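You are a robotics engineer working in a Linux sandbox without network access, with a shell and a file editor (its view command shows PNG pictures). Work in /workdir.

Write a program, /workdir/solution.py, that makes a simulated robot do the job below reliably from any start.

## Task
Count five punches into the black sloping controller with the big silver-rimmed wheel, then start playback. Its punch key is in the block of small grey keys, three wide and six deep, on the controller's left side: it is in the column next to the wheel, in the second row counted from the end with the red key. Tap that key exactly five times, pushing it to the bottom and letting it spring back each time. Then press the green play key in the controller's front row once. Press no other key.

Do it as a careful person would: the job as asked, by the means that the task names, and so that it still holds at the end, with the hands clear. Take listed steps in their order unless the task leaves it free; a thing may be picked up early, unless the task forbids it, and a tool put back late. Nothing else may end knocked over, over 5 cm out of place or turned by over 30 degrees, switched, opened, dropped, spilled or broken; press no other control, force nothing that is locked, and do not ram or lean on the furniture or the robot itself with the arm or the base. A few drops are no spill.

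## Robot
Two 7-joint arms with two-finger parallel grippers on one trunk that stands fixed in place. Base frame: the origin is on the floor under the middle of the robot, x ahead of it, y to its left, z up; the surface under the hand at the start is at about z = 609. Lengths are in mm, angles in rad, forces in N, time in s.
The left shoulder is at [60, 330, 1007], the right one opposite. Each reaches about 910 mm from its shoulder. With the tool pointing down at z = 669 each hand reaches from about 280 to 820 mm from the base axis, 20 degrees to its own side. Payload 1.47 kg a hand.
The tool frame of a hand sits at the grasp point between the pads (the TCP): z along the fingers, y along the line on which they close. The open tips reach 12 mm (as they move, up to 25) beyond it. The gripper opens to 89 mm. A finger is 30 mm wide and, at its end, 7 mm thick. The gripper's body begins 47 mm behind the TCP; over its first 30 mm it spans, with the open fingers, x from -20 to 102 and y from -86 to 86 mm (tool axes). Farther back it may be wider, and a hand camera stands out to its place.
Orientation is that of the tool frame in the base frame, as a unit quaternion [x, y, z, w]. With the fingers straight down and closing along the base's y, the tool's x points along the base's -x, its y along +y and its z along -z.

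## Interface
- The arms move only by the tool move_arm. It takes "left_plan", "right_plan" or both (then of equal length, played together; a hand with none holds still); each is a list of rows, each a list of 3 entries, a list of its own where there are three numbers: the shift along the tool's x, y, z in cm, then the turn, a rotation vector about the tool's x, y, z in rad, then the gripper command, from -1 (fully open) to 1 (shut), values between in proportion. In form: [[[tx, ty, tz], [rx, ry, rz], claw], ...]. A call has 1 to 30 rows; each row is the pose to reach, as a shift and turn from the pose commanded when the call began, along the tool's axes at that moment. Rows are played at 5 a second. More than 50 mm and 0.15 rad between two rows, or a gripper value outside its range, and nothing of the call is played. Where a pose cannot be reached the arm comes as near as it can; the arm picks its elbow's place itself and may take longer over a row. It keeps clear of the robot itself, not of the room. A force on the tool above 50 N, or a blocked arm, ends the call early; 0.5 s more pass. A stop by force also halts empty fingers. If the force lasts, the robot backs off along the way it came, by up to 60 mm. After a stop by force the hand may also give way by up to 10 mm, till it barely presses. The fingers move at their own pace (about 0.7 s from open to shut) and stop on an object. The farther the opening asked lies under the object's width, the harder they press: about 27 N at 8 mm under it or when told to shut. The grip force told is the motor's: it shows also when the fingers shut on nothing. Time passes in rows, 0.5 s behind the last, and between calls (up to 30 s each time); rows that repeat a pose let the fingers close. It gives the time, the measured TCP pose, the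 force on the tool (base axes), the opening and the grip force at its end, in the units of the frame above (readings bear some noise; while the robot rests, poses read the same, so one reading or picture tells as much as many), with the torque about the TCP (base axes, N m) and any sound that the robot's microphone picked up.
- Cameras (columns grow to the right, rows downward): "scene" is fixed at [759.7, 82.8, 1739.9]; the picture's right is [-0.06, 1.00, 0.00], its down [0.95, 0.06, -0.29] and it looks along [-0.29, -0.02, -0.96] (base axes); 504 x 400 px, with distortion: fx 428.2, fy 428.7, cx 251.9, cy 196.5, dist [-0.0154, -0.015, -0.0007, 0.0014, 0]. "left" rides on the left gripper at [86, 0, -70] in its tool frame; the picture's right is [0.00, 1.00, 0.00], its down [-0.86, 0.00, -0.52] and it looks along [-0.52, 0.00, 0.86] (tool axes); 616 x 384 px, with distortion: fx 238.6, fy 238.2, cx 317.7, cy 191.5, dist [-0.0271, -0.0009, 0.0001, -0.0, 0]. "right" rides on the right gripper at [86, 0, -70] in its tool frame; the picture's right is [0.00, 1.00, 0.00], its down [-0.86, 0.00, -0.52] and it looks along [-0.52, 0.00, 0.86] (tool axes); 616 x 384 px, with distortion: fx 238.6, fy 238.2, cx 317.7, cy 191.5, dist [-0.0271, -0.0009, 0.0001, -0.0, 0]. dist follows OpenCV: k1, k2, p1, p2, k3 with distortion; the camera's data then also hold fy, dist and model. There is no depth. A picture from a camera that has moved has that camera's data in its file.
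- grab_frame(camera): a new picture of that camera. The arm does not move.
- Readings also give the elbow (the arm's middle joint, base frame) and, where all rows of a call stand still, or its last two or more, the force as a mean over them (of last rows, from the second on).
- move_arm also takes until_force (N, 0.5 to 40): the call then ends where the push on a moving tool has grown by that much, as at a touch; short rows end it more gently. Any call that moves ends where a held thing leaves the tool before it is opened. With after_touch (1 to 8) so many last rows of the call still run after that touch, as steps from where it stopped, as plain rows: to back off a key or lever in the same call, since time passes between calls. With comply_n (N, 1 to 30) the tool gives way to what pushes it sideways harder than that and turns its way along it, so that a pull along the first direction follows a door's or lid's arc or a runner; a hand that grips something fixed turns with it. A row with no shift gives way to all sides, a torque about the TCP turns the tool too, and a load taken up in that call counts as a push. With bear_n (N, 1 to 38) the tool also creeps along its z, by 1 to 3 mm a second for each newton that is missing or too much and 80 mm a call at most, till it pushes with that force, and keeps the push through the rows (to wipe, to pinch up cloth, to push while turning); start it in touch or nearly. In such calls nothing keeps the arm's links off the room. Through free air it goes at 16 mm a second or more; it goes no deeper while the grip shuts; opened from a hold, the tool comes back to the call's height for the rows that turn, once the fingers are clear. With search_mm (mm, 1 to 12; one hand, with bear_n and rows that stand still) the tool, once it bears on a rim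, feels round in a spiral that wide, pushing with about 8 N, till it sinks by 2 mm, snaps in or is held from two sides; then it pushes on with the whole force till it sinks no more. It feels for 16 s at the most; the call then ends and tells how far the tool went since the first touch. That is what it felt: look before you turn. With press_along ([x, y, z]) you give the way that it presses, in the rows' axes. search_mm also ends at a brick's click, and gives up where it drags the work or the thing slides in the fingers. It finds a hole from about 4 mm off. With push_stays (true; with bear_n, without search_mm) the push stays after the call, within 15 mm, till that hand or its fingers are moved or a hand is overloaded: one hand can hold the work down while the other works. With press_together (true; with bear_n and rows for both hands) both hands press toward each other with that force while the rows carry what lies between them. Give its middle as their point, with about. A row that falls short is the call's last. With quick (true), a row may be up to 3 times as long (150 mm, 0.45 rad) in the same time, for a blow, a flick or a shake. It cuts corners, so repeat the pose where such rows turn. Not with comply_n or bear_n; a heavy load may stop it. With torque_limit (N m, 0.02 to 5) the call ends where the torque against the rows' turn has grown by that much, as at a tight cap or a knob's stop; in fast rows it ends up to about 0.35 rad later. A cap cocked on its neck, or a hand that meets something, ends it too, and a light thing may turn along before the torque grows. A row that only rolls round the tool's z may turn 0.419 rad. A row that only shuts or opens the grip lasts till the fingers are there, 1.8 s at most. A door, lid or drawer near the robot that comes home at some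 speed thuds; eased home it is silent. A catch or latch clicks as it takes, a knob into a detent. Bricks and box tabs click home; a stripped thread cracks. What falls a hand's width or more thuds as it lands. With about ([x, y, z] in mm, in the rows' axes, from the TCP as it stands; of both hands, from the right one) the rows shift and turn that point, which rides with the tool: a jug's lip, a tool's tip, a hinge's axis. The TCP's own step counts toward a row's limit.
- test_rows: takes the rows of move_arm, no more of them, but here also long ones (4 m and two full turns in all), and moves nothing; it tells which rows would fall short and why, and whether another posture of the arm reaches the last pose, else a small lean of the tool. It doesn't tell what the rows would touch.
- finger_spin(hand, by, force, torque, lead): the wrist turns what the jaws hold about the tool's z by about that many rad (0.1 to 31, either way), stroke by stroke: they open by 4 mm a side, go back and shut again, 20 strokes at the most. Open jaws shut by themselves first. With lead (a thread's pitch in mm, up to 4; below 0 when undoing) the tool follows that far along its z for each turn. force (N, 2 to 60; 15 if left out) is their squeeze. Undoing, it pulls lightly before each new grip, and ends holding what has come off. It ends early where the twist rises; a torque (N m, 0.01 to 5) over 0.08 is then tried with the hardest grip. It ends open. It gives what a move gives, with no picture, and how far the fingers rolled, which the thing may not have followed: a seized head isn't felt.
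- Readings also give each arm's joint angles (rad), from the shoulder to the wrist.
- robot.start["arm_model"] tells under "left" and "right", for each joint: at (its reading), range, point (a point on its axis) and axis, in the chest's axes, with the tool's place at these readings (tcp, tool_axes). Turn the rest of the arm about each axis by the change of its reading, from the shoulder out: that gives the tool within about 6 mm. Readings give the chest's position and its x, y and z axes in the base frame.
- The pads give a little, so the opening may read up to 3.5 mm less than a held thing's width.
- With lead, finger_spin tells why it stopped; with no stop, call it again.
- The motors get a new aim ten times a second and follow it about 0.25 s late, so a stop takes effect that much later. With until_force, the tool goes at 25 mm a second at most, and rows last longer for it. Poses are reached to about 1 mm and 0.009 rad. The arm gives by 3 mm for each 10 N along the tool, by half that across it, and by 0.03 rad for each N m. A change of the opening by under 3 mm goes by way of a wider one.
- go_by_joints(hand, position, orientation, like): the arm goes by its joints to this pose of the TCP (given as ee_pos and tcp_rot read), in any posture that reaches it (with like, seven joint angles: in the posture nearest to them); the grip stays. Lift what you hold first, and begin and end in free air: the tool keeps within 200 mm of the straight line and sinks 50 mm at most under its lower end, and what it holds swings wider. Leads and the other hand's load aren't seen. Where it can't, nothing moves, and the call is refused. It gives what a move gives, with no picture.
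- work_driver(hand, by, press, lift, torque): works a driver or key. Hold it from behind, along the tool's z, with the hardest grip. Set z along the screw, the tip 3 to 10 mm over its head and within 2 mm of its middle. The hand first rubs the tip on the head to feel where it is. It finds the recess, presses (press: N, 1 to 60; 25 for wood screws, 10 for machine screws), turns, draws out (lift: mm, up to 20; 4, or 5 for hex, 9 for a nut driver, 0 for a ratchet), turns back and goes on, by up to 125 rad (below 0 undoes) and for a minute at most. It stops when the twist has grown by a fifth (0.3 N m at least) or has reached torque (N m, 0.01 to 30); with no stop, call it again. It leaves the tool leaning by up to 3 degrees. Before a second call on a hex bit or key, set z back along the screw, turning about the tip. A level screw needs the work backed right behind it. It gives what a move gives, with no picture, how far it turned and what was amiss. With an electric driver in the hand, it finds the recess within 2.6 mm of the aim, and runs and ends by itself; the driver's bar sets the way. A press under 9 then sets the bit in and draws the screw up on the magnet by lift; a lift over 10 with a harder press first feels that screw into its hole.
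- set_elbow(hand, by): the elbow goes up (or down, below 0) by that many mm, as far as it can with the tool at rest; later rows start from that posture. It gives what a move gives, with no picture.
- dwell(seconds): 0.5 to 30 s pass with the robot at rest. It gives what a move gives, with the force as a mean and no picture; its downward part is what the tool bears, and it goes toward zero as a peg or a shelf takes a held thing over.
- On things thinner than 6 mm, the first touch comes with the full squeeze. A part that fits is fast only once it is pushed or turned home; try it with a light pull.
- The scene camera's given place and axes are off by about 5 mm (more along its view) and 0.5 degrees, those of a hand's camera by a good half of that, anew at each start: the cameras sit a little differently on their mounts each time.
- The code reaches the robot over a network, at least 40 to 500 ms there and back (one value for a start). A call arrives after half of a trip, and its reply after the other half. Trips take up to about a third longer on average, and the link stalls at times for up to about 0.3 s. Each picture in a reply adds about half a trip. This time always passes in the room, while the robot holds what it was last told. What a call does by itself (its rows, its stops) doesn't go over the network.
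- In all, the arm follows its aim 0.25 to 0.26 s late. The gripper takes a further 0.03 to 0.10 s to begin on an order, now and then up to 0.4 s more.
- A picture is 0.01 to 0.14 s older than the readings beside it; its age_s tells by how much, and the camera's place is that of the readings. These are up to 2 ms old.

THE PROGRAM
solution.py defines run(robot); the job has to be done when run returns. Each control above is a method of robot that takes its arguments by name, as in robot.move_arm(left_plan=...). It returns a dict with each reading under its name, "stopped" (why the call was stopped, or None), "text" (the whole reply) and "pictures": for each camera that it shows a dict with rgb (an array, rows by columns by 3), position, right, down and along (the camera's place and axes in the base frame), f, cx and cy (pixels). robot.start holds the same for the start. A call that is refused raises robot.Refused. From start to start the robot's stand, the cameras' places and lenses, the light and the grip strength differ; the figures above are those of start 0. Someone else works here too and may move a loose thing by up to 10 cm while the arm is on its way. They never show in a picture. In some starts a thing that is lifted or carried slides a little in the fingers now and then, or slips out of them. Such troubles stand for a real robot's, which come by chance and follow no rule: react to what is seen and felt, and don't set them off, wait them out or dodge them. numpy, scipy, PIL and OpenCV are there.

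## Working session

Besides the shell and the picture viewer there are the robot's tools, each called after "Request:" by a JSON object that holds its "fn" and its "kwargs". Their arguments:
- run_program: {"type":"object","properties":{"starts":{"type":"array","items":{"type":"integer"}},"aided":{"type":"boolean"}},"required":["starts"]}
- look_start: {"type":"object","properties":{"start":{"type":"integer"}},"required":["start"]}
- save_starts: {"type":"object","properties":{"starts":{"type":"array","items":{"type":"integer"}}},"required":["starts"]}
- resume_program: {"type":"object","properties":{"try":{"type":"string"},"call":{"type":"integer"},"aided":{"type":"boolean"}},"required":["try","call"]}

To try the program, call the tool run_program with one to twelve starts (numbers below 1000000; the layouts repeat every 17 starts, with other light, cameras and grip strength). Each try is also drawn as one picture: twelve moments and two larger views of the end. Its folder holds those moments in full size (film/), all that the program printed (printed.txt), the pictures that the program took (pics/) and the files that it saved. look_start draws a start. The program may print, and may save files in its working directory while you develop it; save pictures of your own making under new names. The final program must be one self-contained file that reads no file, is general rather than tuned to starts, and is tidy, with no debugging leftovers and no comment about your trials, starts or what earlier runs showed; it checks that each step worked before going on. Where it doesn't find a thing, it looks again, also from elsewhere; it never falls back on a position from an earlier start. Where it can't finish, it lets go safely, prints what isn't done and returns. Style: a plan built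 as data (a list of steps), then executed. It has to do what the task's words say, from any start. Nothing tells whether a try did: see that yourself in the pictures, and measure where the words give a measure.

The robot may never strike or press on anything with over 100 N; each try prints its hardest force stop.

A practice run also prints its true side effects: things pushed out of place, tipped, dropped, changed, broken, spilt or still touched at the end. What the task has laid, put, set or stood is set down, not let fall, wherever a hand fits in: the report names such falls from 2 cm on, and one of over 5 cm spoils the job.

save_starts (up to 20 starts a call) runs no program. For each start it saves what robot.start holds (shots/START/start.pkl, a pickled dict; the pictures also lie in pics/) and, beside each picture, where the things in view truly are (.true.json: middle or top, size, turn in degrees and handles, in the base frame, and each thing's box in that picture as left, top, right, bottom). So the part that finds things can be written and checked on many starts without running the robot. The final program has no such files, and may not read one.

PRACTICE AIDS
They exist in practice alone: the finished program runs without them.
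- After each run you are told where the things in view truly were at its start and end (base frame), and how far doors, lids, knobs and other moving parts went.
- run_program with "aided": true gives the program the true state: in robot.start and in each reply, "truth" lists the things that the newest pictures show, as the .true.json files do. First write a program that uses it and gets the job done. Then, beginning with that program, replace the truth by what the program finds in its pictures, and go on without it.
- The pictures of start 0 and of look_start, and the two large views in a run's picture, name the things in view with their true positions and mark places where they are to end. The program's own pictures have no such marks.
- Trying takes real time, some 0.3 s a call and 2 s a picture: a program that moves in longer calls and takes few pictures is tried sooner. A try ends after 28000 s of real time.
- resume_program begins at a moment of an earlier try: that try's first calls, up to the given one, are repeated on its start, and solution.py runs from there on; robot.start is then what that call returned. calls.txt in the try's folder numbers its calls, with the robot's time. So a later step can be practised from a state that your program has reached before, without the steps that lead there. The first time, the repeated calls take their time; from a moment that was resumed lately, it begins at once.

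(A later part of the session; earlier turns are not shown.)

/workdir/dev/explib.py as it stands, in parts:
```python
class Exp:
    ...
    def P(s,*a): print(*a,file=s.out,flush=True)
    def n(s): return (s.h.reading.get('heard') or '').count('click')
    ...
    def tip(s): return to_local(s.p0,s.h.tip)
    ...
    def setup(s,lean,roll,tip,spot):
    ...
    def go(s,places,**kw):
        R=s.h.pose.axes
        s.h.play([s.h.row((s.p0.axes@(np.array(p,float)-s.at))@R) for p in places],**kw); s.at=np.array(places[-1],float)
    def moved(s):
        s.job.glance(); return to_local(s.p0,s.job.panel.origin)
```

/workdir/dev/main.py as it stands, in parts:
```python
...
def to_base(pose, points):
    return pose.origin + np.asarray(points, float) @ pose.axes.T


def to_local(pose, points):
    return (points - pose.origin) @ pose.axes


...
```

```bash
cd /workdir; awk '{printf "%s | ", $0; if (NR%3==0) print ""}' runs/013_start2/exp.txt; tail -5 runs/013_start2/printed.txt
```

```text
== play | -2.7 [-0.3  0.4 -1.8] 0.2 -> 1.3 CLICK  | -2.2 [-0.3  0.3 -1.7] 1.3 -> 1.1  | 
-1.4 [-0.   0.4 -0.4] 1.1 -> 0.1  | -1.2 [-0.1  0.6 -0.3] 0.1 -> 0.0  | -2.1 [-0.1  0.5 -0.4] 0.0 -> 0.0  | 
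-1.2 [-0.2  1.   0.5] 0.0 -> 0.0  | -2.5 [-0.5  0.7 -0.4] 0.0 -> 0.0  | -3.5 [-0.   1.1 -2.1] 0.0 -> 1.5 CLICK  | 
-2.2 [-0.4  0.1 -1.6] 1.5 -> 1.0 CLICK  | -3.0 [-0.3  0.2 -1.6] 1.0 -> 1.0  | -3.5 [ 0.1  0.5 -2.2] 1.0 -> 1.5  | 
-4.4 [ 0.1  0.5 -2.5] 1.5 -> 1.5  | -3.7 [ 0.2  0.6 -2.5] 1.5 -> 1.5  | -4.6 [ 0.2  0.7 -2.8] 1.5 -> 1.5  | 
-4.6 [ 0.3  0.6 -2.8] 1.5 -> 1.5  | -4.6 [ 0.3  0.6 -2.8] 1.5 -> 1.5  | -3.3 [ 0.3  0.6 -2.4] 1.5 -> 1.5  | 
-2.3 [-0.1  0.4 -2.2] 1.5 -> 1.5  | -1.7 [-0.5  0.6 -1.6] 1.5 -> 1.1  | -3.3 [-0.5  0.6 -2.1] 1.1 -> 1.5  | 
-3.8 [-0.6  0.4 -2.2] 1.5 -> 1.5  | -2.6 [ 0.3  0.1 -1.9] 1.5 -> 1.5  | -3.8 [ 1.   0.2 -2.3] 1.5 -> 1.5 CLICK  | 
-2.3 [ 0.1  0.7 -2.1] 1.5 -> 1.4  | -3.3 [-0.   0.8 -2.1] 1.4 -> 1.5  | -4.3 [ 0.4  1.1 -2.5] 1.5 -> 1.5  | 
-4.6 [ 0.5  1.1 -2.5] 1.5 -> 1.5  | -4.6 [ 0.4  1.  -2.5] 1.5 -> 1.5  | -4.6 [ 0.5  1.  -2.5] 1.5 -> 1.5  | 
-3.2 [ 0.6  1.1 -2.3] 1.5 -> 1.5  | -2.2 [-0.   0.2 -1.9] 1.5 -> 1.3  | -1.2 [ 0.2  0.2 -0.8] 1.3 -> 0.3  | 
-2.6 [-0.5  1.5 -1.5] 0.3 -> 1.0 CLICK CLICK  | -3.8 [-0.4  1.5 -2.3] 1.0 -> 1.5  | -3.2 [-0.4  1.5 -2.3] 1.5 -> 1.5  | 
-1.8 [-0.4  1.3 -1.3] 1.5 -> 0.7  | -2.3 [-0.4  1.2 -1.8] 0.7 -> 1.2  | -3.7 [-0.3  1.6 -2.1] 1.2 -> 1.5  | 
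-2.3 [-0.3  1.6 -2.2] 1.5 -> 1.5  | -1.3 [-0.6  0.3 -1.9] 1.5 -> 1.2 CLICK  | -1.2 [-0.5  0.3 -1.7] 1.2 -> 1.1  | 
-2.4 [-0.6  0.4 -2.2] 1.1 -> 1.5  | -3.8 [-0.3  0.5 -2.5] 1.5 -> 1.5  | -3.0 [-0.4  0.5 -2.5] 1.5 -> 1.5  | 
-4.2 [-0.2  0.4 -2.5] 1.5 -> 1.5  | -4.6 [-0.2  0.4 -2.5] 1.5 -> 1.5  | -4.0 [-0.2  0.4 -2.5] 1.5 -> 1.5  | 
-3.0 [-0.3  0.4 -2.3] 1.5 -> 1.5  | -3.9 [-0.2  0.4 -2.5] 1.5 -> 1.5  | -2.8 [-0.3  0.4 -2.3] 1.5 -> 1.5  | 
-1.6 [-0.1  0.5 -1.3] 1.5 -> 0.8  | -3.1 [-0.   0.6 -2. ] 0.8 -> 1.5  | -1.7 [-0.1  0.4 -1.9] 1.5 -> 1.4  | 
-1.2 [-0.   0.8 -0.7] 1.4 -> 0.2  | -2.5 [ 0.6  1.2 -1.4] 0.2 -> 0.9 CLICK  | -3.2 [-0.   0.9 -2.1] 0.9 -> 1.5  | 
-2.7 [-0.2  1.  -1.8] 1.5 -> 1.2  | -1.3 [ 0.4  1.1 -0.5] 1.2 -> 0.1  | -2.2 [ 0.3 -0.2 -1.1] 0.1 -> 0.5  | 
-2.9 [-0.5 -0.3 -1.5] 0.5 -> 1.1 CLICK CLICK  | -3.6 [ 0.1  0.1 -2.2] 1.1 -> 1.5  | -2.7 [ 0.1  0.1 -2.3] 1.5 -> 1.5  | 
-2.0 [ 0.   0.1 -1.9] 1.5 -> 1.3  | -2.9 [ 0.1  0.3 -2.3] 1.3 -> 1.5  | -1.7 [-0.4  0.6 -2. ] 1.5 -> 1.4  | 
-2.6 [-0.4  0.6 -1.9] 1.4 -> 1.4  | -3.8 [-0.2  0.6 -2.7] 1.4 -> 1.5  | -2.8 [-0.1  0.6 -2.3] 1.5 -> 1.5  | 
-1.7 [-0.3  1.2 -1.3] 1.5 -> 0.8 CLICK  | -1.2 [-0.4  1.2 -1. ] 0.8 -> 0.5  | -2.3 [-0.3  1.8 -2. ] 0.5 -> 1.1 CLICK  | 
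-2.9 [-0.4  1.8 -2.4] 1.1 -> 1.5  | -2.2 [-0.4  1.7 -2.3] 1.5 -> 1.4  | -1.5 [-0.4  1.6 -1.7] 1.4 -> 0.8  | 
-2.2 [-0.4  1.6 -1.7] 0.8 -> 0.8  | -3.5 [-0.3  1.5 -2.4] 0.8 -> 1.5  | -4.1 [-0.1  1.4 -2.7] 1.5 -> 1.5  | 
-3.2 [-0.2  1.4 -2.6] 1.5 -> 1.5  | -4.4 [-0.1  1.4 -2.9] 1.5 -> 1.5  | -4.6 [-0.   1.4 -3.1] 1.5 -> 1.5  | 
-4.6 [-0.   1.4 -3.1] 1.5 -> 1.5  | -3.3 [-0.8  0.7 -2.5] 1.5 -> 1.5  | -2.4 [-0.8  0.5 -2.2] 1.5 -> 1.5  | 
-3.2 [-0.8  0.6 -2.5] 1.5 -> 1.5  | -3.9 [-1.   1.  -2.5] 1.5 -> 1.5  | -4.6 [-1.   1.  -2.8] 1.5 -> 1.5  | 
-4.6 [-1.   1.1 -2.8] 1.5 -> 1.5  | -4.6 [-1.   1.1 -2.8] 1.5 -> 1.5  | -4.6 [-1.   1.1 -2.8] 1.5 -> 1.5  | 
-3.3 [-0.7  1.5 -2.6] 1.5 -> 1.5  | -2.1 [-0.4  1.6 -2. ] 1.5 -> 1.5  | -1.2 [ 0.   1.2 -1. ] 1.5 -> 0.4  | 
-1.2 [ 0.   1.2 -1. ] 0.4 -> 0.4  | -1.2 [ 0.   1.2 -1. ] 0.4 -> 0.4  | -1.9 [ 0.1  1.  -1.8] 0.4 -> 1.3 CLICK  | 
-2.4 [ 0.3  1.1 -2.5] 1.3 -> 1.5  | -1.2 [-0.4  1.5 -1.4] 1.5 -> 0.7  | -1.2 [-0.3  1.7 -1.2] 0.7 -> 0.6  | 
-1.2 [-0.2  1.6 -1.3] 0.6 -> 0.6  | -1.2 [-0.2  1.6 -1.3] 0.6 -> 0.6  | -2.1 [-0.1  1.6 -1.3] 0.6 -> 0.6  | 
-1.3 [-0.1  1.6 -1.3] 0.6 -> 0.6  | -1.2 [-0.1  1.6 -1.3] 0.6 -> 0.6  | -1.2 [-0.1  1.6 -1.3] 0.6 -> 0.6  | 
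-1.2 [-0.1  1.6 -1.3] 0.6 -> 0.6  | -1.9 [-0.1  0.7 -2.1] 0.6 -> 1.3 CLICK CLICK  | -2.7 [-0.1  0.7 -2.3] 1.3 -> 1.5  | 
-1.2 [ 0.2 -0.8 -1.7] 1.5 -> 1.1 CLICK  | -2.4 [ 1.  -0.3 -2.3] 1.1 -> 1.5 CLICK  | -1.4 [ 0.6  0.4 -2.1] 1.5 -> 1.5  | 
moved [ 0.3  0.5 -0.1] | == punch | -0.4 [ 0.2  0.5 -0.5] 0.0 -> 0.0  | 
-1.9 [ 0.5  0.9 -2. ] 0.0 -> 0.9  | -0.4 [ 0.3  1.2 -1.1] 0.9 -> 0.0 CLICK  | -1.7 [ 0.6  1.  -1.8] 0.0 -> 0.4  | 
-0.5 [-0.6  0.9 -0.6] 0.4 -> 0.0  | -1.4 [-0.2  0.6 -1.1] 0.0 -> 0.0  | -2.4 [ 0.2  1.  -2.3] 0.0 -> 1.0 CLICK  | 
-2.8 [ 0.3  0.  -2.5] 1.0 -> 1.0 CLICK  | -3.6 [ 0.5  0.6 -2.9] 1.0 -> 1.5  | -3.6 [ 0.6  0.7 -3. ] 1.5 -> 1.5  | 
-2.7 [ 0.5  0.6 -2.8] 1.5 -> 1.5  | -2.0 [ 1.3  0.4 -1.4] 1.5 -> 0.2  | -2.4 [ 0.8  1.2 -2.3] 0.2 -> 1.0 CLICK CLICK  | 
-1.7 [ 0.5  0.6 -1.7] 1.0 -> 0.4  | -2.4 [ 0.6  0.1 -2.3] 0.4 -> 1.0 CLICK  | -1.0 [ 0.6  0.2 -1.3] 1.0 -> 0.1  | 
-2.3 [-0.5  0.9 -1.1] 0.1 -> 0.0  | -1.2 [ 0.6  0.5 -1.3] 0.0 -> 0.0  | -2.5 [-0.2  0.5 -1.8] 0.0 -> 0.5  | 
-2.9 [ 0.9  0.4 -2.7] 0.5 -> 1.4 CLICK CLICK  | -3.6 [ 1.   0.4 -2.9] 1.4 -> 1.5  | -3.6 [ 1.   0.4 -3. ] 1.5 -> 1.5  | 
-2.9 [ 1.   0.2 -2.1] 1.5 -> 0.8  | -3.6 [ 0.8  0.6 -2.5] 0.8 -> 1.2 CLICK  | -3.6 [ 0.6  0.6 -2.7] 1.2 -> 1.3  | 
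-3.6 [ 0.6  0.6 -2.7] 1.3 -> 1.3  | -3.6 [ 0.6  0.6 -2.7] 1.3 -> 1.3  | -2.5 [ 1.   0.7 -1.5] 1.3 -> 0.2  | 
-3.6 [ 1.   0.5 -2.1] 0.2 -> 0.7  | -3.6 [ 1.   0.5 -2.2] 0.7 -> 0.8  | -2.0 [ 1.   0.4 -2.1] 0.8 -> 0.7  | 
-3.1 [ 0.7 -0.8 -2.5] 0.7 -> 1.0 CLICK CLICK CLICK  | -2.1 [-0.3 -0.2 -1.6] 1.0 -> 0.2  | -0.9 [ 0.4  0.2 -1.4] 0.2 -> 0.0  | 
-0.4 [ 0.3  0.3 -0.1] 0.0 -> 0.0  | -1.6 [ 0.6  0.1 -1.1] 0.0 -> 0.0  | -2.2 [ 0.9  0.9 -1.3] 0.0 -> 0.0  | 
-0.7 [ 0.5  0.4 -0.2] 0.0 -> 0.0  | -0.4 [ 0.4  0.4 -0.2] 0.0 -> 0.0  | -1.0 [ 0.4  0.3 -0.3] 0.0 -> 0.0  | 
-0.4 [ 0.4  0.3 -0.3] 0.0 -> 0.0  | -0.4 [ 0.4  0.3 -0.3] 0.0 -> 0.0  | -1.0 [ 0.4  0.4 -0.2] 0.0 -> 0.0  | 
-1.6 [ 0.9  1.1 -1.3] 0.0 -> 0.0  | -0.7 [-0.1  1.4 -0.4] 0.0 -> 0.0  | -0.4 [-0.1  1.4 -0.4] 0.0 -> 0.0  | 
-1.8 [-0.3  1.3 -1.2] 0.0 -> 0.0  | -0.5 [-0.3  1.3 -1.2] 0.0 -> 0.0  | -0.4 [ 1.   1.  -0.1] 0.0 -> 0.0  | 
-0.4 [ 0.7  1.  -0.3] 0.0 -> 0.0  | -1.2 [-0.4  1.2 -1.3] 0.0 -> 0.0  | -1.7 [ 0.9  0.4 -1.8] 0.0 -> 0.5  | 
-1.0 [ 0.7  0.7 -0.8] 0.5 -> 0.0  | -0.4 [ 0.8  0.7 -0.8] 0.0 -> 0.0  | -0.4 [ 0.9  0.7 -0.8] 0.0 -> 0.0  | 
-1.7 [ 0.8  0.7 -0.8] 0.0 -> 0.0  | -0.6 [0.7 1.2 0.3] 0.0 -> 0.0  | -0.4 [0.9 1.3 0.8] 0.0 -> 0.0  | 
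-1.6 [-0.1  1.1 -1. ] 0.0 -> 0.0  | -2.2 [ 0.1  0.9 -1.4] 0.0 -> 0.4  | -2.6 [-0.1  0.6 -2.6] 0.4 -> 1.1 CLICK  | 
-3.1 [-0.1  0.6 -2.6] 1.1 -> 1.1  | -3.6 [ 0.3  0.8 -3.2] 1.1 -> 1.5  | -3.6 [ 0.3  0.8 -3.2] 1.5 -> 1.5  | 
-2.8 [ 0.3  0.9 -2.8] 1.5 -> 1.3  | -2.4 [ 0.3  0.8 -2.4] 1.3 -> 1.0  | -1.9 [ 0.4  1.  -1.2] 1.0 -> 0.0  | 
-1.4 [ 0.4  1.  -1.2] 0.0 -> 0.0  | -0.4 [ 0.3  1.2 -0. ] 0.0 -> 0.0  | -0.4 [ 0.3  1.2 -0. ] 0.0 -> 0.0  | 
-0.4 [ 0.3  1.2 -0. ] 0.0 -> 0.0  | -1.2 [-0.5  1.1 -1.3] 0.0 -> 0.0  | -2.1 [ 0.3  0.4 -2.6] 0.0 -> 1.3 CLICK CLICK  | 
-1.6 [ 1.1  0.7 -2.6] 1.3 -> 1.4 CLICK  | -0.5 [ 0.4  0.7 -0.5] 1.4 -> 0.0  | -0.4 [ 0.6  0.7 -0.5] 0.0 -> 0.0  | 
-1.4 [ 1.   1.2 -1.4] 0.0 -> 0.2  | -1.9 [ 1.   1.2 -1.5] 0.2 -> 0.2  | -0.7 [ 0.4  0.6 -0.5] 0.2 -> 0.0  | 
-0.4 [ 0.6  0.7 -0.4] 0.0 -> 0.0  | -0.4 [ 0.6  0.7 -0.4] 0.0 -> 0.0  | -0.4 [ 0.6  0.7 -0.4] 0.0 -> 0.0  | 
-1.6 [ 0.6  0.2 -1.2] 0.0 -> 0.0  | -1.0 [ 0.8  0.6 -0.1] 0.0 -> 0.0  | -0.6 [ 0.8  0.6 -0.1] 0.0 -> 0.0  | 
-2.1 [ 0.8  0.3 -1.6] 0.0 -> 0.4 CLICK CLICK  | -3.6 [ 0.6 -0.3 -2.9] 0.4 -> 1.5 CLICK  | -2.8 [ 0.6 -0.3 -2.8] 1.5 -> 1.5  | 
-2.3 [ 0.  -0.4 -2.6] 1.5 -> 1.2  | -1.7 [-0.3  0.1 -1.6] 1.2 -> 0.2  | -0.6 [ 0.6 -0.  -0.5] 0.2 -> 0.0  | 
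-1.7 [ 1.1  0.8 -1.6] 0.0 -> 0.1  | -0.8 [ 1.   0.7 -1.6] 0.1 -> 0.2  | -1.9 [ 1.1  0.6 -1.6] 0.2 -> 0.2  | 
-2.8 [ 1.7  1.1 -2.3] 0.2 -> 1.0 CLICK  | -1.4 [ 1.   1.4 -1.2] 1.0 -> 0.0  | -0.6 [0.8 0.9 0.3] 0.0 -> 0.0  | 
-1.6 [ 0.9  0.5 -0.7] 0.0 -> 0.0  | -0.9 [ 0.9  0.5 -0.5] 0.0 -> 0.0  | -0.4 [ 0.4 -0.3 -0.3] 0.0 -> 0.0  | 
-0.4 [ 0.5 -0.4 -0.4] 0.0 -> 0.0  | -0.4 [ 0.5 -0.4 -0.3] 0.0 -> 0.0  | -0.9 [0.9 1.1 0.2] 0.0 -> 0.0  | 
-1.5 [ 1.   0.7 -0.6] 0.0 -> 0.0  | -0.4 [1.1 1.  0.3] 0.0 -> 0.0  | -0.8 [1.1 1.  0.2] 0.0 -> 0.0  | 
-1.3 [ 1.   0.7 -0.8] 0.0 -> 0.0  | -2.4 [ 1.   0.5 -1.6] 0.0 -> 0.2  | -2.9 [ 1.2  0.7 -2.3] 0.2 -> 1.0 CLICK  | 
-3.4 [ 0.7  0.6 -2.8] 1.0 -> 1.5  | moved [-0.2  0.2 -0. ] | 
```

```bash
cd /workdir; cat >> dev/explib.py <<'E'
    def recentre(s):
        at=to_base(s.p0,s.at); m=s.moved(); s.p0=s.job.panel; s.at=to_local(s.p0,at); return m
    def series(s,tag,spot,heights,count=30,slant=0.,contact=-1.3,split=False,**kw):
        def place(z): return np.add(spot,(0,np.tan(np.radians(slant))*(z-contact),z))
        res=[]; moved=np.zeros(3); tips=[]; stops=0; t0=s.h.reading['time_s']
        for k in range(count):
            if k%10==0: s.go([place(heights[-1])]*3)
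            s.go([place(z) for z in heights],**kw); res.append(s.n()); tips.append(s.tip()-place(heights[-1]))
            if s.h.reading['stopped']:
                stops+=1; s.at=s.tip(); s.go([place(heights[-1])]*2)
            if k%10==9:
                err=np.mean(tips[-10:],axis=0)
                if not stops: s.at=s.at+err
                moved+=s.recentre()
        s.P(tag,heights,'slant',slant,kw,'clicks',''.join(map(str,res)),'stops',stops,'moved',moved,'err',np.mean(tips,0),np.std(tips,0),f"{(s.h.reading['time_s']-t0)/count:.1f}s")
E
cat > dev/exp4.py <<'E'

def run(robot):
    e=Exp(robot); z=np.zeros(3)
    e.setup(30.,-40.,(-15,-7,25),z)
    e.series('a',z,(-5,-5,7))
    e.series('b',z,(-6.5,-6.5,7),slant=20)
    e.series('c',z,(-6.5,7),slant=20)
    e.series('d',z,(-6,-6,15),slant=20)
    e.series('e',z,(2,-6.5,-6.5,7),slant=20)
    e.series('f',z,(-7.5,-7.5,7),slant=20,until_force=3.0,after_touch=1)
    e.series('g',z,(-8,-8,7),slant=20)
E
cat dev/main.py dev/explib.py dev/exp4.py > solution.py
```

```text
(no output)
```

Request:
{"fn": "run_program", "kwargs": {"starts": [2]}}

```text
start 2: the program ran to its end; ended at 368 s after 278 calls; force stops 3, the hardest at 50 N; side effects: ctl shift was pressed out of turn; picture: runs/014_start2/film.png
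truly, at the start (base frame, mm): punch key middle [763.0, -24.0, 861.0], slid to -0.0 (shut 0.0, open 2.0); play key middle [731.0, -59.0, 847.0], slid to -0.0 (shut 0.0, open 2.0); trackpad middle [635.0, 149.0, 784.0], turned -87.0 degrees; c two piano key middle [488.0, 103.0, 670.0], turned to -0.0 degrees (shut 0.0, open 3.0); c sharp two piano key middle [523.0, 91.0, 678.0], turned to -0.0 degrees (shut 0.0, open 3.0); synth power switch middle [613.0, 160.0, 702.0], turned to 14.0 degrees (shut -14.0, open 14.0); d two piano key middle [487.0, 78.0, 670.0], turned to -0.0 degrees (shut 0.0, open 3.0); d sharp two piano key middle [523.0, 64.0, 678.0], turned to -0.0 degrees (shut 0.0, open 3.0); e two piano key middle [488.0, 52.0, 670.0], turned to -0.0 degrees (shut 0.0, open 3.0); record key middle [717.0, -10.0, 847.0], slid to -0.0 (shut 0.0, open 2.0); f two piano key middle [487.0, 33.0, 670.0], turned to -0.0 degrees (shut 0.0, open 3.0); drop key middle [740.0, 2.0, 856.0], slid to -0.0 (shut 0.0, open 2.0); f sharp two piano key middle [523.0, 22.0, 678.0], turned to -0.0 degrees (shut 0.0, open 3.0); pitch wheel middle [616.0, 101.0, 685.0], turned to 0.0 degrees (shut -35.0, open 35.0); trim key middle [755.0, 6.0, 861.0], slid to -0.0 (shut 0.0, open 2.0); g two piano key middle [486.0, 8.0, 670.0], turned to -0.0 degrees (shut 0.0, open 3.0)
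truly, at the end (base frame, mm): nudge key middle [804.0, -12.0, 861.0], slid to -0.0 (shut 0.0, open 2.0); replace key middle [789.0, -14.0, 856.0], slid to -0.0 (shut 0.0, open 2.0); touch key middle [821.0, -26.0, 867.0], slid to -0.0 (shut 0.0, open 2.0); write key middle [819.0, -10.0, 867.0], slid to -0.0 (shut 0.0, open 2.0); trim key middle [802.0, 4.0, 861.0], slid to -0.0 (shut 0.0, open 2.0); drop key middle [787.0, 2.0, 856.0], slid to -0.0 (shut 0.0, open 2.0); read key middle [817.0, 6.0, 867.0], slid to -0.0 (shut 0.0, open 2.0); solo key middle [836.0, -24.0, 872.0], slid to -0.0 (shut 0.0, open 2.0); stop key middle [765.0, -31.0, 847.0], slid to -0.0 (shut 0.0, open 2.0); controller mute key middle [834.0, -8.0, 872.0], slid to -0.0 (shut 0.0, open 2.0); record key middle [762.0, -6.0, 847.0], slid to -0.0 (shut 0.0, open 2.0); arm key middle [832.0, 8.0, 872.0], slid to -0.0 (shut 0.0, open 2.0); bars key middle [851.0, -22.0, 877.0], slid to -0.0 (shut 0.0, open 2.0); click key middle [849.0, -6.0, 877.0], slid to -0.0 (shut 0.0, open 2.0); jog wheel middle [821.0, -77.0, 870.0], turned to 0.1 degrees (shut 0.0, open 360.0); loop key middle [847.0, 10.0, 877.0], slid to -0.0 (shut 0.0, open 2.0)
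truly, parts that move: punch key slides from 0 (shut) to 2 (open) mm: -0 at the start, -0 to 1.5 on the way, -0 at the end; play key slides from 0 (shut) to 2 (open) mm: -0 at the start, -0 to -0 on the way, -0 at the end; c two piano key turns from 0 (shut) to 3 (open) degrees: -0 at the start, -0 to -0 on the way, -0 at the end; c sharp two piano key turns from 0 (shut) to 3 (open) degrees: -0 at the start, -0 to -0 on the way, -0 at the end; synth power switch turns from -14 (shut) to 14 (open) degrees: 14 at the start, 14 to 14 on the way, 14 at the end; d two piano key turns from 0 (shut) to 3 (open) degrees: -0 at the start, -0 to -0 on the way, -0 at the end; d sharp two piano key turns from 0 (shut) to 3 (open) degrees: -0 at the start, -0 to -0 on the way, -0 at the end; e two piano key turns from 0 (shut) to 3 (open) degrees: -0 at the start, -0 to -0 on the way, -0 at the end
```

```bash
cd /workdir; cat runs/014_start2/exp.txt; tail -5 runs/014_start2/printed.txt
```

```text
a (-5, -5, 7) slant 0.0 {} clicks 113111241122111111313111111311 stops 0 moved [ 0.7  4.9 -1.7] err [-0.3  0.1 -0.1] [0.9 0.9 1. ] 1.4s
b (-6.5, -6.5, 7) slant 20 {} clicks 111111111111111111111111111131 stops 0 moved [ 2.   6.6 -2.3] err [ 0.1 -0.3 -0. ] [0.8 0.9 0.7] 1.4s
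c (-6.5, 7) slant 20 {} clicks 221111121111111111011111111112 stops 2 moved [ 2.4  7.2 -2.3] err [-0.1 -0.5 -1.1] [0.8 1.2 2.4] 1.2s
d (-6, -6, 15) slant 20 {} clicks 121211100110011001000000010100 stops 1 moved [0. 0. 0.] err [-0.2 -0.2 -1.5] [1.2 1.6 3.3] 1.6s
e (2, -6.5, -6.5, 7) slant 20 {} clicks 001100000011111122121121111211 stops 0 moved [ 4.8  9.3 -3.3] err [ 0.  -0.1 -0.3] [1.1 0.9 0.7] 1.7s
f (-7.5, -7.5, 7) slant 20 {'until_force': 3.0, 'after_touch': 1} clicks 120111001212220111110000101000 stops 1 moved [-0.2  0.2 -0.5] err [-0.4  2.4  4.8] [0.8 1.  2.8] 2.3s
g (-8, -8, 7) slant 20 {} clicks 131111111111143200013011001000 stops 0 moved [ 0.4  2.2 -0.5] err [-0.2  0.9  1.7] [0.9 1.6 2. ] 1.5s
```

```bash
cd /workdir; python - <<'E'
import pickle,numpy as np
np.set_printoptions(linewidth=200,suppress=True)
log=pickle.load(open('runs/005_start0/log.pkl','rb'))
print(len(log), type(log[0]), len(log[0]))
prev=None
for l in log[-75:]:
    out=l[-1]
    if not isinstance(out,dict): continue
    for side in ('left','right'):
        pass
    q=np.array(out['left_joint angles']+out['right_joint angles']) if 'left_joint angles' in out else None
    if q is None: continue
    if prev is not None: print(l[0],np.round((q-prev)*1000).astype(int),out.get('left_width'),out.get('right_width'))
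    prev=q
print(out['text'])
E
cat runs/005_start0/solution.py | tail -40
```

```text
3 <class 'dict'> 5
    for t in reply['truth']:
        if t['name']==name: return t
def run(robot):
    n=unit([-0.325,-0.091,0.94]); u=-unit(np.cross([0,0,1],n))
    if u[1]>0: u=-u
    v=np.cross(n,u)
    punch=np.array([813.6,25.3,861.3])+n*1.7
    a=np.radians(30)
    z=-n*np.cos(a)+v*np.sin(a); x=v*np.cos(a)+n*np.sin(a); R=np.c_[x,u,z]
    TIP=np.array([-13.5,0,22.])
    arm=Arm(robot,'right'); log=[]
    arm.claw=1.0
    arm.last=robot.move_arm(right_plan=[[[0,0,0],[0,0,0],1.0]]*2)
    arm.joints(punch+n*150-v*90,R)
    arm.move(punch+n*50-v*50,R)
    log.append(robot.grab_frame(camera='right'))
    def show(tag):
        r=arm.last; p,Rm=arm.pose(); t=p+Rm@TIP-punch
        f=np.array(r.get('right_mean force',r['right_wrist_force']))
        B=np.array([u,v,n])
        keys={q['name']:q['now'] for q in r['truth'] if abs(q.get('now',0))>0.01}
        extra=[l for l in r['text'].split('\n') if not l.startswith(('left','right','chest','time'))]
        print(tag,np.round(B@t,2),np.round(B@f,2),np.round(Rot.from_matrix(R.T@Rm).as_rotvec(),3),keys,r['stopped'],extra)
        return f@n
    for i in range(3):
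        arm.move(punch+n*6-R@TIP,R); show('hover')
    for i in range(3):
        arm.last=robot.move_arm(right_plan=[[[0,0,0],[0,0,0],1.0]]*3); show('still')
    d=R.T@(-n)*0.05
    k=0
    for i in range(28):
        arm.last=robot.move_arm(right_plan=[[list(d),[0,0,0],1.0]]*5); k+=1
        if show('down%d'%k)>9: break
    log.append(robot.grab_frame(camera='right'))
    for i in range(k):
        arm.last=robot.move_arm(right_plan=[[list(-d),[0,0,0],1.0]]*5); k-=1
        show('up%d'%k)
    arm.move(punch+n*50-v*50,R)
    log.append(robot.grab_frame(camera='right'))
    pickle.dump(log,open('log.pkl','wb'))Traceback (most recent call last):
  File "<stdin>", line 7, in <module>
KeyError: -1
```

View /workdir/runs/014_start2/film.png

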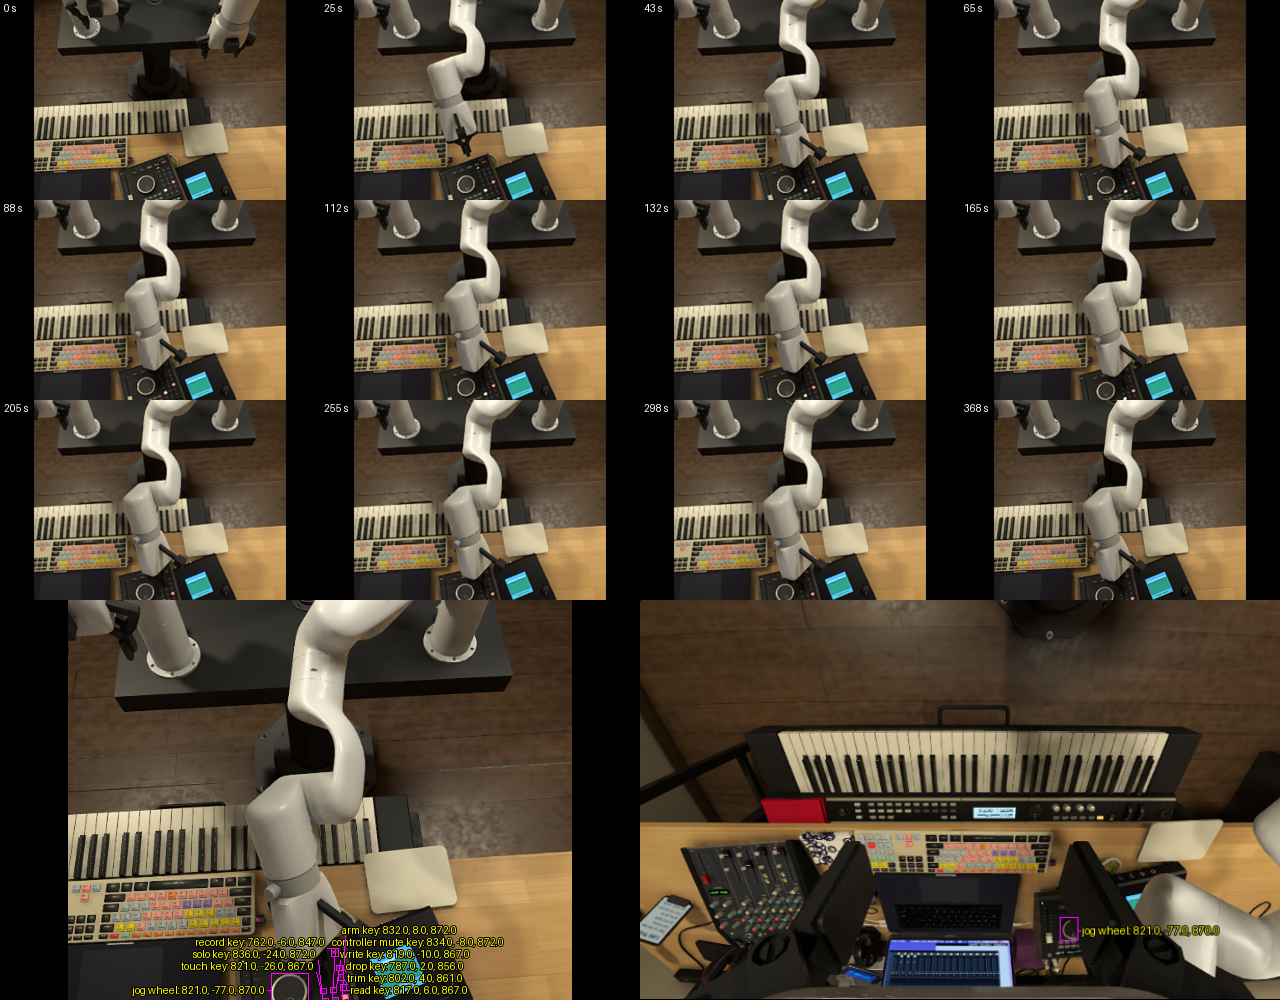

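```bash
cd /workdir; cat > dev/exp5.py <<'E'

def run(robot):
    e=Exp(robot); z=np.zeros(3)
    e.setup(30.,-40.,(-15,-7,25),z)
    e.go([(0,0,20)]*3); q0=np.array(e.h.reading['left_joint angles']); e.P(q0*1000); e.P(e.h.reading['text'])
    def show(t): e.P(t,e.tip(),np.round((np.array(e.h.reading['left_joint angles'])-q0)*1000).astype(int))
    for h in list(np.arange(20,12,-0.25))+list(np.arange(12,20.1,0.5)):
        e.go([(0,0,h)]); show(f'{h:.2f}')
    for k in range(10):
        e.go([(0,0,10)]); show('10 fast'); e.go([(0,0,10)]*3); show('   still'); e.go([(0,0,20)]); show('20 fast')
E
cat dev/main.py dev/explib.py dev/exp5.py > solution.py
```

```text
(no output)
```

Request:
{"fn": "run_program", "kwargs": {"starts": [2], "aided": true}}

```text
start 2: the program ran to its end; ended at 100 s after 100 calls; force stops 0; side effects: none; picture: runs/015_start2/film.png
truly, at the start (base frame, mm): punch key middle [763.0, -24.0, 861.0], slid to -0.0 (shut 0.0, open 2.0); play key middle [731.0, -59.0, 847.0], slid to -0.0 (shut 0.0, open 2.0); trackpad middle [635.0, 149.0, 784.0], turned -87.0 degrees; c two piano key middle [488.0, 103.0, 670.0], turned to -0.0 degrees (shut 0.0, open 3.0); c sharp two piano key middle [523.0, 91.0, 678.0], turned to -0.0 degrees (shut 0.0, open 3.0); synth power switch middle [613.0, 160.0, 702.0], turned to 14.0 degrees (shut -14.0, open 14.0); d two piano key middle [487.0, 78.0, 670.0], turned to -0.0 degrees (shut 0.0, open 3.0); d sharp two piano key middle [523.0, 64.0, 678.0], turned to -0.0 degrees (shut 0.0, open 3.0); e two piano key middle [488.0, 52.0, 670.0], turned to -0.0 degrees (shut 0.0, open 3.0); record key middle [717.0, -10.0, 847.0], slid to -0.0 (shut 0.0, open 2.0); f two piano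 key middle [487.0, 33.0, 670.0], turned to -0.0 degrees (shut 0.0, open 3.0); drop key middle [740.0, 2.0, 856.0], slid to -0.0 (shut 0.0, open 2.0); f sharp two piano key middle [523.0, 22.0, 678.0], turned to -0.0 degrees (shut 0.0, open 3.0); pitch wheel middle [616.0, 101.0, 685.0], turned to 0.0 degrees (shut -35.0, open 35.0); trim key middle [755.0, 6.0, 861.0], slid to -0.0 (shut 0.0, open 2.0); g two piano key middle [486.0, 8.0, 670.0], turned to -0.0 degrees (shut 0.0, open 3.0)
truly, at the end (base frame, mm): nudge key middle [759.0, -9.0, 861.0], slid to -0.0 (shut 0.0, open 2.0); touch key middle [778.0, -20.0, 867.0], slid to -0.0 (shut 0.0, open 2.0); write key middle [774.0, -5.0, 867.0], slid to -0.0 (shut 0.0, open 2.0); controller shift key middle [749.0, -29.0, 856.0], slid to -0.0 (shut 0.0, open 2.0); replace key middle [745.0, -13.0, 856.0], slid to -0.0 (shut 0.0, open 2.0); trim key middle [755.0, 6.0, 861.0], slid to -0.0 (shut 0.0, open 2.0); read key middle [769.0, 11.0, 867.0], slid to -0.0 (shut 0.0, open 2.0); solo key middle [793.0, -16.0, 872.0], slid to -0.0 (shut 0.0, open 2.0); drop key middle [740.0, 2.0, 856.0], slid to -0.0 (shut 0.0, open 2.0); controller mute key middle [788.0, -1.0, 872.0], slid to -0.0 (shut 0.0, open 2.0); arm key middle [784.0, 15.0, 872.0], slid to -0.0 (shut 0.0, open 2.0); stop key middle [724.0, -34.0, 847.0], slid to -0.0 (shut 0.0, open 2.0); bars key middle [807.0, -12.0, 877.0], slid to -0.0 (shut 0.0, open 2.0); click key middle [803.0, 4.0, 877.0], slid to -0.0 (shut 0.0, open 2.0); record key middle [717.0, -10.0, 847.0], slid to -0.0 (shut 0.0, open 2.0); loop key middle [798.0, 19.0, 877.0], slid to -0.0 (shut 0.0, open 2.0)
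truly, parts that move: punch key slides from 0 (shut) to 2 (open) mm: -0 at the start, -0 to -0 on the way, -0 at the end; play key slides from 0 (shut) to 2 (open) mm: -0 at the start, -0 to -0 on the way, -0 at the end; c two piano key turns from 0 (shut) to 3 (open) degrees: -0 at the start, -0 to -0 on the way, -0 at the end; c sharp two piano key turns from 0 (shut) to 3 (open) degrees: -0 at the start, -0 to -0 on the way, -0 at the end; synth power switch turns from -14 (shut) to 14 (open) degrees: 14 at the start, 14 to 14 on the way, 14 at the end; d two piano key turns from 0 (shut) to 3 (open) degrees: -0 at the start, -0 to -0 on the way, -0 at the end; d sharp two piano key turns from 0 (shut) to 3 (open) degrees: -0 at the start, -0 to -0 on the way, -0 at the end; e two piano key turns from 0 (shut) to 3 (open) degrees: -0 at the start, -0 to -0 on the way, -0 at the end
```

```bash
cd /workdir; cut -c1-150 runs/015_start2/exp.txt; tail -5 runs/015_start2/printed.txt
```

```text
[ 1299.  1340. -1316.  1255.   798.   649.  1340.]
time_s: 34.8
left_ee_pos: [748.4, -23.6, 910.8]
left_tcp_rot: [0.805, 0.427, 0.403, 0.087]
left_wrist_force: [-0.2, -0.8, 0.8]
left_mean force: [0.02, 0.16, 0.36]
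left_wrist_torque: [-0.02, -0.03, -0.02]
left_width: 0.3
left_grasp_force: 22.8
left_joint angles: [1.299, 1.34, -1.316, 1.255, 0.798, 0.649, 1.34]
left_elbow: [183.3, 63.5, 1059.5]
right_ee_pos: [356.6, -321.3, 1129.4]
right_tcp_rot: [0.0, 1.0, 0.0, 0.0]
right_wrist_force: [-0.6, -0.7, 0.0]
right_mean force: [-0.2, -0.32, -0.03]
right_wrist_torque: [0.0, 0.02, 0.0]
right_width: 88.9
right_grasp_force: 0.0
right_joint angles: [0.99, -0.764, -0.56, 2.075, -0.382, 1.737, -2.642]
right_elbow: [-11.4, -488.4, 1249.7]
left joints allow a turn about the tool's z of: [5.236, -1.745]
chest position: [0.1, -0.1, 1007.0]
chest axes: [[1.0, 0.0, 0.0], [0.0, 1.0, 0.0], [0.0, 0.0, 1.0]]
20.00 [-0.1  1.3 20.8] [0 0 0 0 0 0 0]
19.75 [-0.1  1.3 20.8] [0 0 0 0 0 0 0]
19.50 [-0.1  1.3 20.8] [0 0 0 0 0 0 0]
19.25 [-0.1  1.3 20.8] [0 0 0 0 0 0 0]
19.00 [-0.1  1.3 20.8] [0 0 0 0 0 0 0]
18.75 [-0.3 -0.2 19.9] [ 5  0  2  5  1 -3 -1]
18.50 [-0.8  1.  19.5] [ 1  0  2  3  0 -3 -1]
18.25 [-0.8  0.8 20. ] [ 3  0  2  5  0 -3 -1]
18.00 [-0.8  0.5 19. ] [ 3  0  4  5  1 -5 -1]
17.75 [ 0.1  0.2 19. ] [ 1  2  2  2  0 -3  2]
17.50 [-0.1 -0.2 17.8] [ 1  4  4  3  0 -5  2]
17.25 [-0.1 -0.1 17.9] [ 1  4  4  3  0 -5  2]
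17.00 [ 0.2  0.9 17.8] [-2  4  4 -4  0 -3  2]
16.75 [ 0.4  0.8 17.9] [-2  4  4 -4  0 -3  2]
16.50 [ 0.2  0.4 16.9] [-2  6  5 -2  0 -5  4]
16.25 [ 0.2  0.5 16.9] [-2  6  5 -2  0 -5  4]
16.00 [ 0.2  0.5 17. ] [-2  6  5 -2  0 -5  4]
15.75 [-0.5  0.5 16.5] [-2  6  7  2  0 -8  2]
15.50 [-0.8  0.8 15.8] [-2  6  7  2  0 -8  2]
15.25 [-0.7  0.8 15.9] [-2  6  7  2  0 -8  2]
15.00 [-1.  -0.4 16.3] [  3   4   7   7   1 -10   0]
14.75 [-0.2  0.4 15.8] [-2  7  7 -2 -2 -7  4]
14.50 [-0.1  0.2 15.8] [-2  6  7  0  0 -7  4]
14.25 [-0.   0.2 15.8] [-2  6  7  0  0 -7  4]
14.00 [ 0.4  0.5 14.6] [-7  9  9 -7  0 -7  6]
13.75 [-0.5  0.8 14.6] [ -6   7   9  -2   0 -10   2]
13.50 [-0.5  0.9 14.6] [ -6   7   9  -2   0 -10   4]
13.25 [ 0.5  0.4 13.2] [-7 11  9 -5  0 -8  7]
13.00 [-0.4  0.4 13.7] [ -6   9  10  -2   0 -12   4]
12.75 [-0.7 -0.5 13.8] [ -2   7  10   3   0 -14   2]
12.50 [-0.7 -0.8 12.9] [ -2   9  10   3   1 -15   4]
12.25 [-0.8 -0.8 13. ] [ -2   9  10   3   0 -14   4]
12.00 [-0.9  0.4 12.5] [ -6   9  10  -2   0 -12   4]
12.50 [-0.9 -0.6 14.1] [ -2   7  10   3   0 -14   2]
13.00 [-0.7 -0.1 14. ] [ -4   7  10   0  -2 -12   4]
13.50 [-0.7 -0.  14. ] [ -4   7  10   0  -2 -12   4]
14.00 [-0.4  0.6 15.1] [ -4   6  10   0  -2 -10   4]
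14.50 [-0.3  0.5 15. ] [ -4   6  10   0  -2 -10   4]
15.00 [-0.4  0.9 15.7] [ -4   4   9   0  -4 -10   4]
15.50 [-0.3  0.8 15.6] [ -4   4   9   0  -4 -10   4]
16.00 [-0.4  0.9 15.6] [ -4   4   9   0  -4 -10   4]
16.50 [ 0.5  0.6 16.7] [-4  4  7 -4 -6 -5  6]
17.00 [ 0.3 -0.2 17.6] [ 0  2  7  2 -4 -8  4]
17.50 [-0.2  0.2 18.3] [ 0  0  7  2 -6 -7  4]
18.00 [-0.2  0.2 18.3] [ 0  0  7  2 -6 -7  4]
18.50 [-0.2  0.2 18.3] [ 0  0  7  2 -6 -7  4]
19.00 [-0.3 -0.4 19.6] [ 5 -1  5  7 -6 -7  2]
19.50 [ 0.6 -0.5 19.7] [ 3 -1  5  3 -7 -5  6]
20.00 [ 0.1  0.3 19.6] [ 1 -1  7  3 -7 -5  4]
10 fast [ 0.8  0.1 10.4] [-11  13  16  -9  -6 -15  11]
   still [-0.1 -0.   9.9] [-11  13  17  -5  -6 -17   9]
20 fast [-1.  -0.1 20. ] [  3  -7   9   9 -13  -8   4]
10 fast [ 0.8 -0.1 10.4] [-11   9  19  -7 -11 -17  14]
   still [ 0.5 -0.2 10.2] [-11   9  19  -5 -11 -17  13]
20 fast [ 0.2  0.2 20.6] [  1  -8  12   3 -18  -7   7]
10 fast [ 0.3  1.2 11. ] [-14   6  23 -11 -16 -17  13]
   still [ 0.1  1.2 11.3] [-14   6  23  -9 -16 -17  13]
20 fast [-0.   0.4 21.5] [  1 -12  14   5 -23  -7   9]
10 fast [ 0.9  0.8 11.3] [-14   4  24 -11 -21 -17  18]
   still [ 0.7  0.7 11.4] [-14   4  24 -11 -21 -17  18]
20 fast [ 0.5  0.1 20.7] [  1 -12  17   5 -27  -8  13]
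10 fast [ 0.2 -0.1 11.5] [-11   0  28  -2 -23 -22  16]
   still [-0.4  0.3 10.9] [-11   0  28   0 -23 -22  14]
20 fast [-1.   0.4 20.1] [  0 -15  21   9 -30 -14  11]
10 fast [-0.2 -0.  10.5] [-13   0  31  -2 -28 -26  20]
   still [-0.4 -0.3 10.1] [-11   0  31   0 -28 -26  18]
20 fast [-1.1 -0.7 20.1] [  5 -19  24  16 -34 -19  13]
10 fast [-0.4 -0.4  9.7] [-13  -1  35   0 -32 -28  21]
   still [-0.5 -0.5  9.6] [-13  -1  35   0 -32 -28  20]
20 fast [-0.4  1.3 19.6] [ 0  0  2  0  1 -1 -1]
10 fast [-0.6  1.1 11.1] [ -9  13  10  -5   3 -14   4]
   still [-0.7  1.  11.1] [ -9  13  10  -5   3 -14   4]
20 fast [-1.1  0.1 20.8] [ 5 -3  4  9 -4 -5 -1]
10 fast [ 0.5  1.  10.2] [-14  14  14 -12  -4 -14   9]
   still [ 0.1  0.9 10.2] [-13  13  14 -11  -2 -14   9]
20 fast [ 0.1  1.2 20.5] [ -2  -5   7   0 -11  -3   4]
10 fast [-1.2  1.3 10.7] [-11   9  17  -4  -7 -17   7]
   still [-1.   0.6 10.7] [ -9   9  17  -2  -7 -17   7]
20 fast [-1.3  0.4 20.4] [  3  -8  10  10 -13  -8   2]
```

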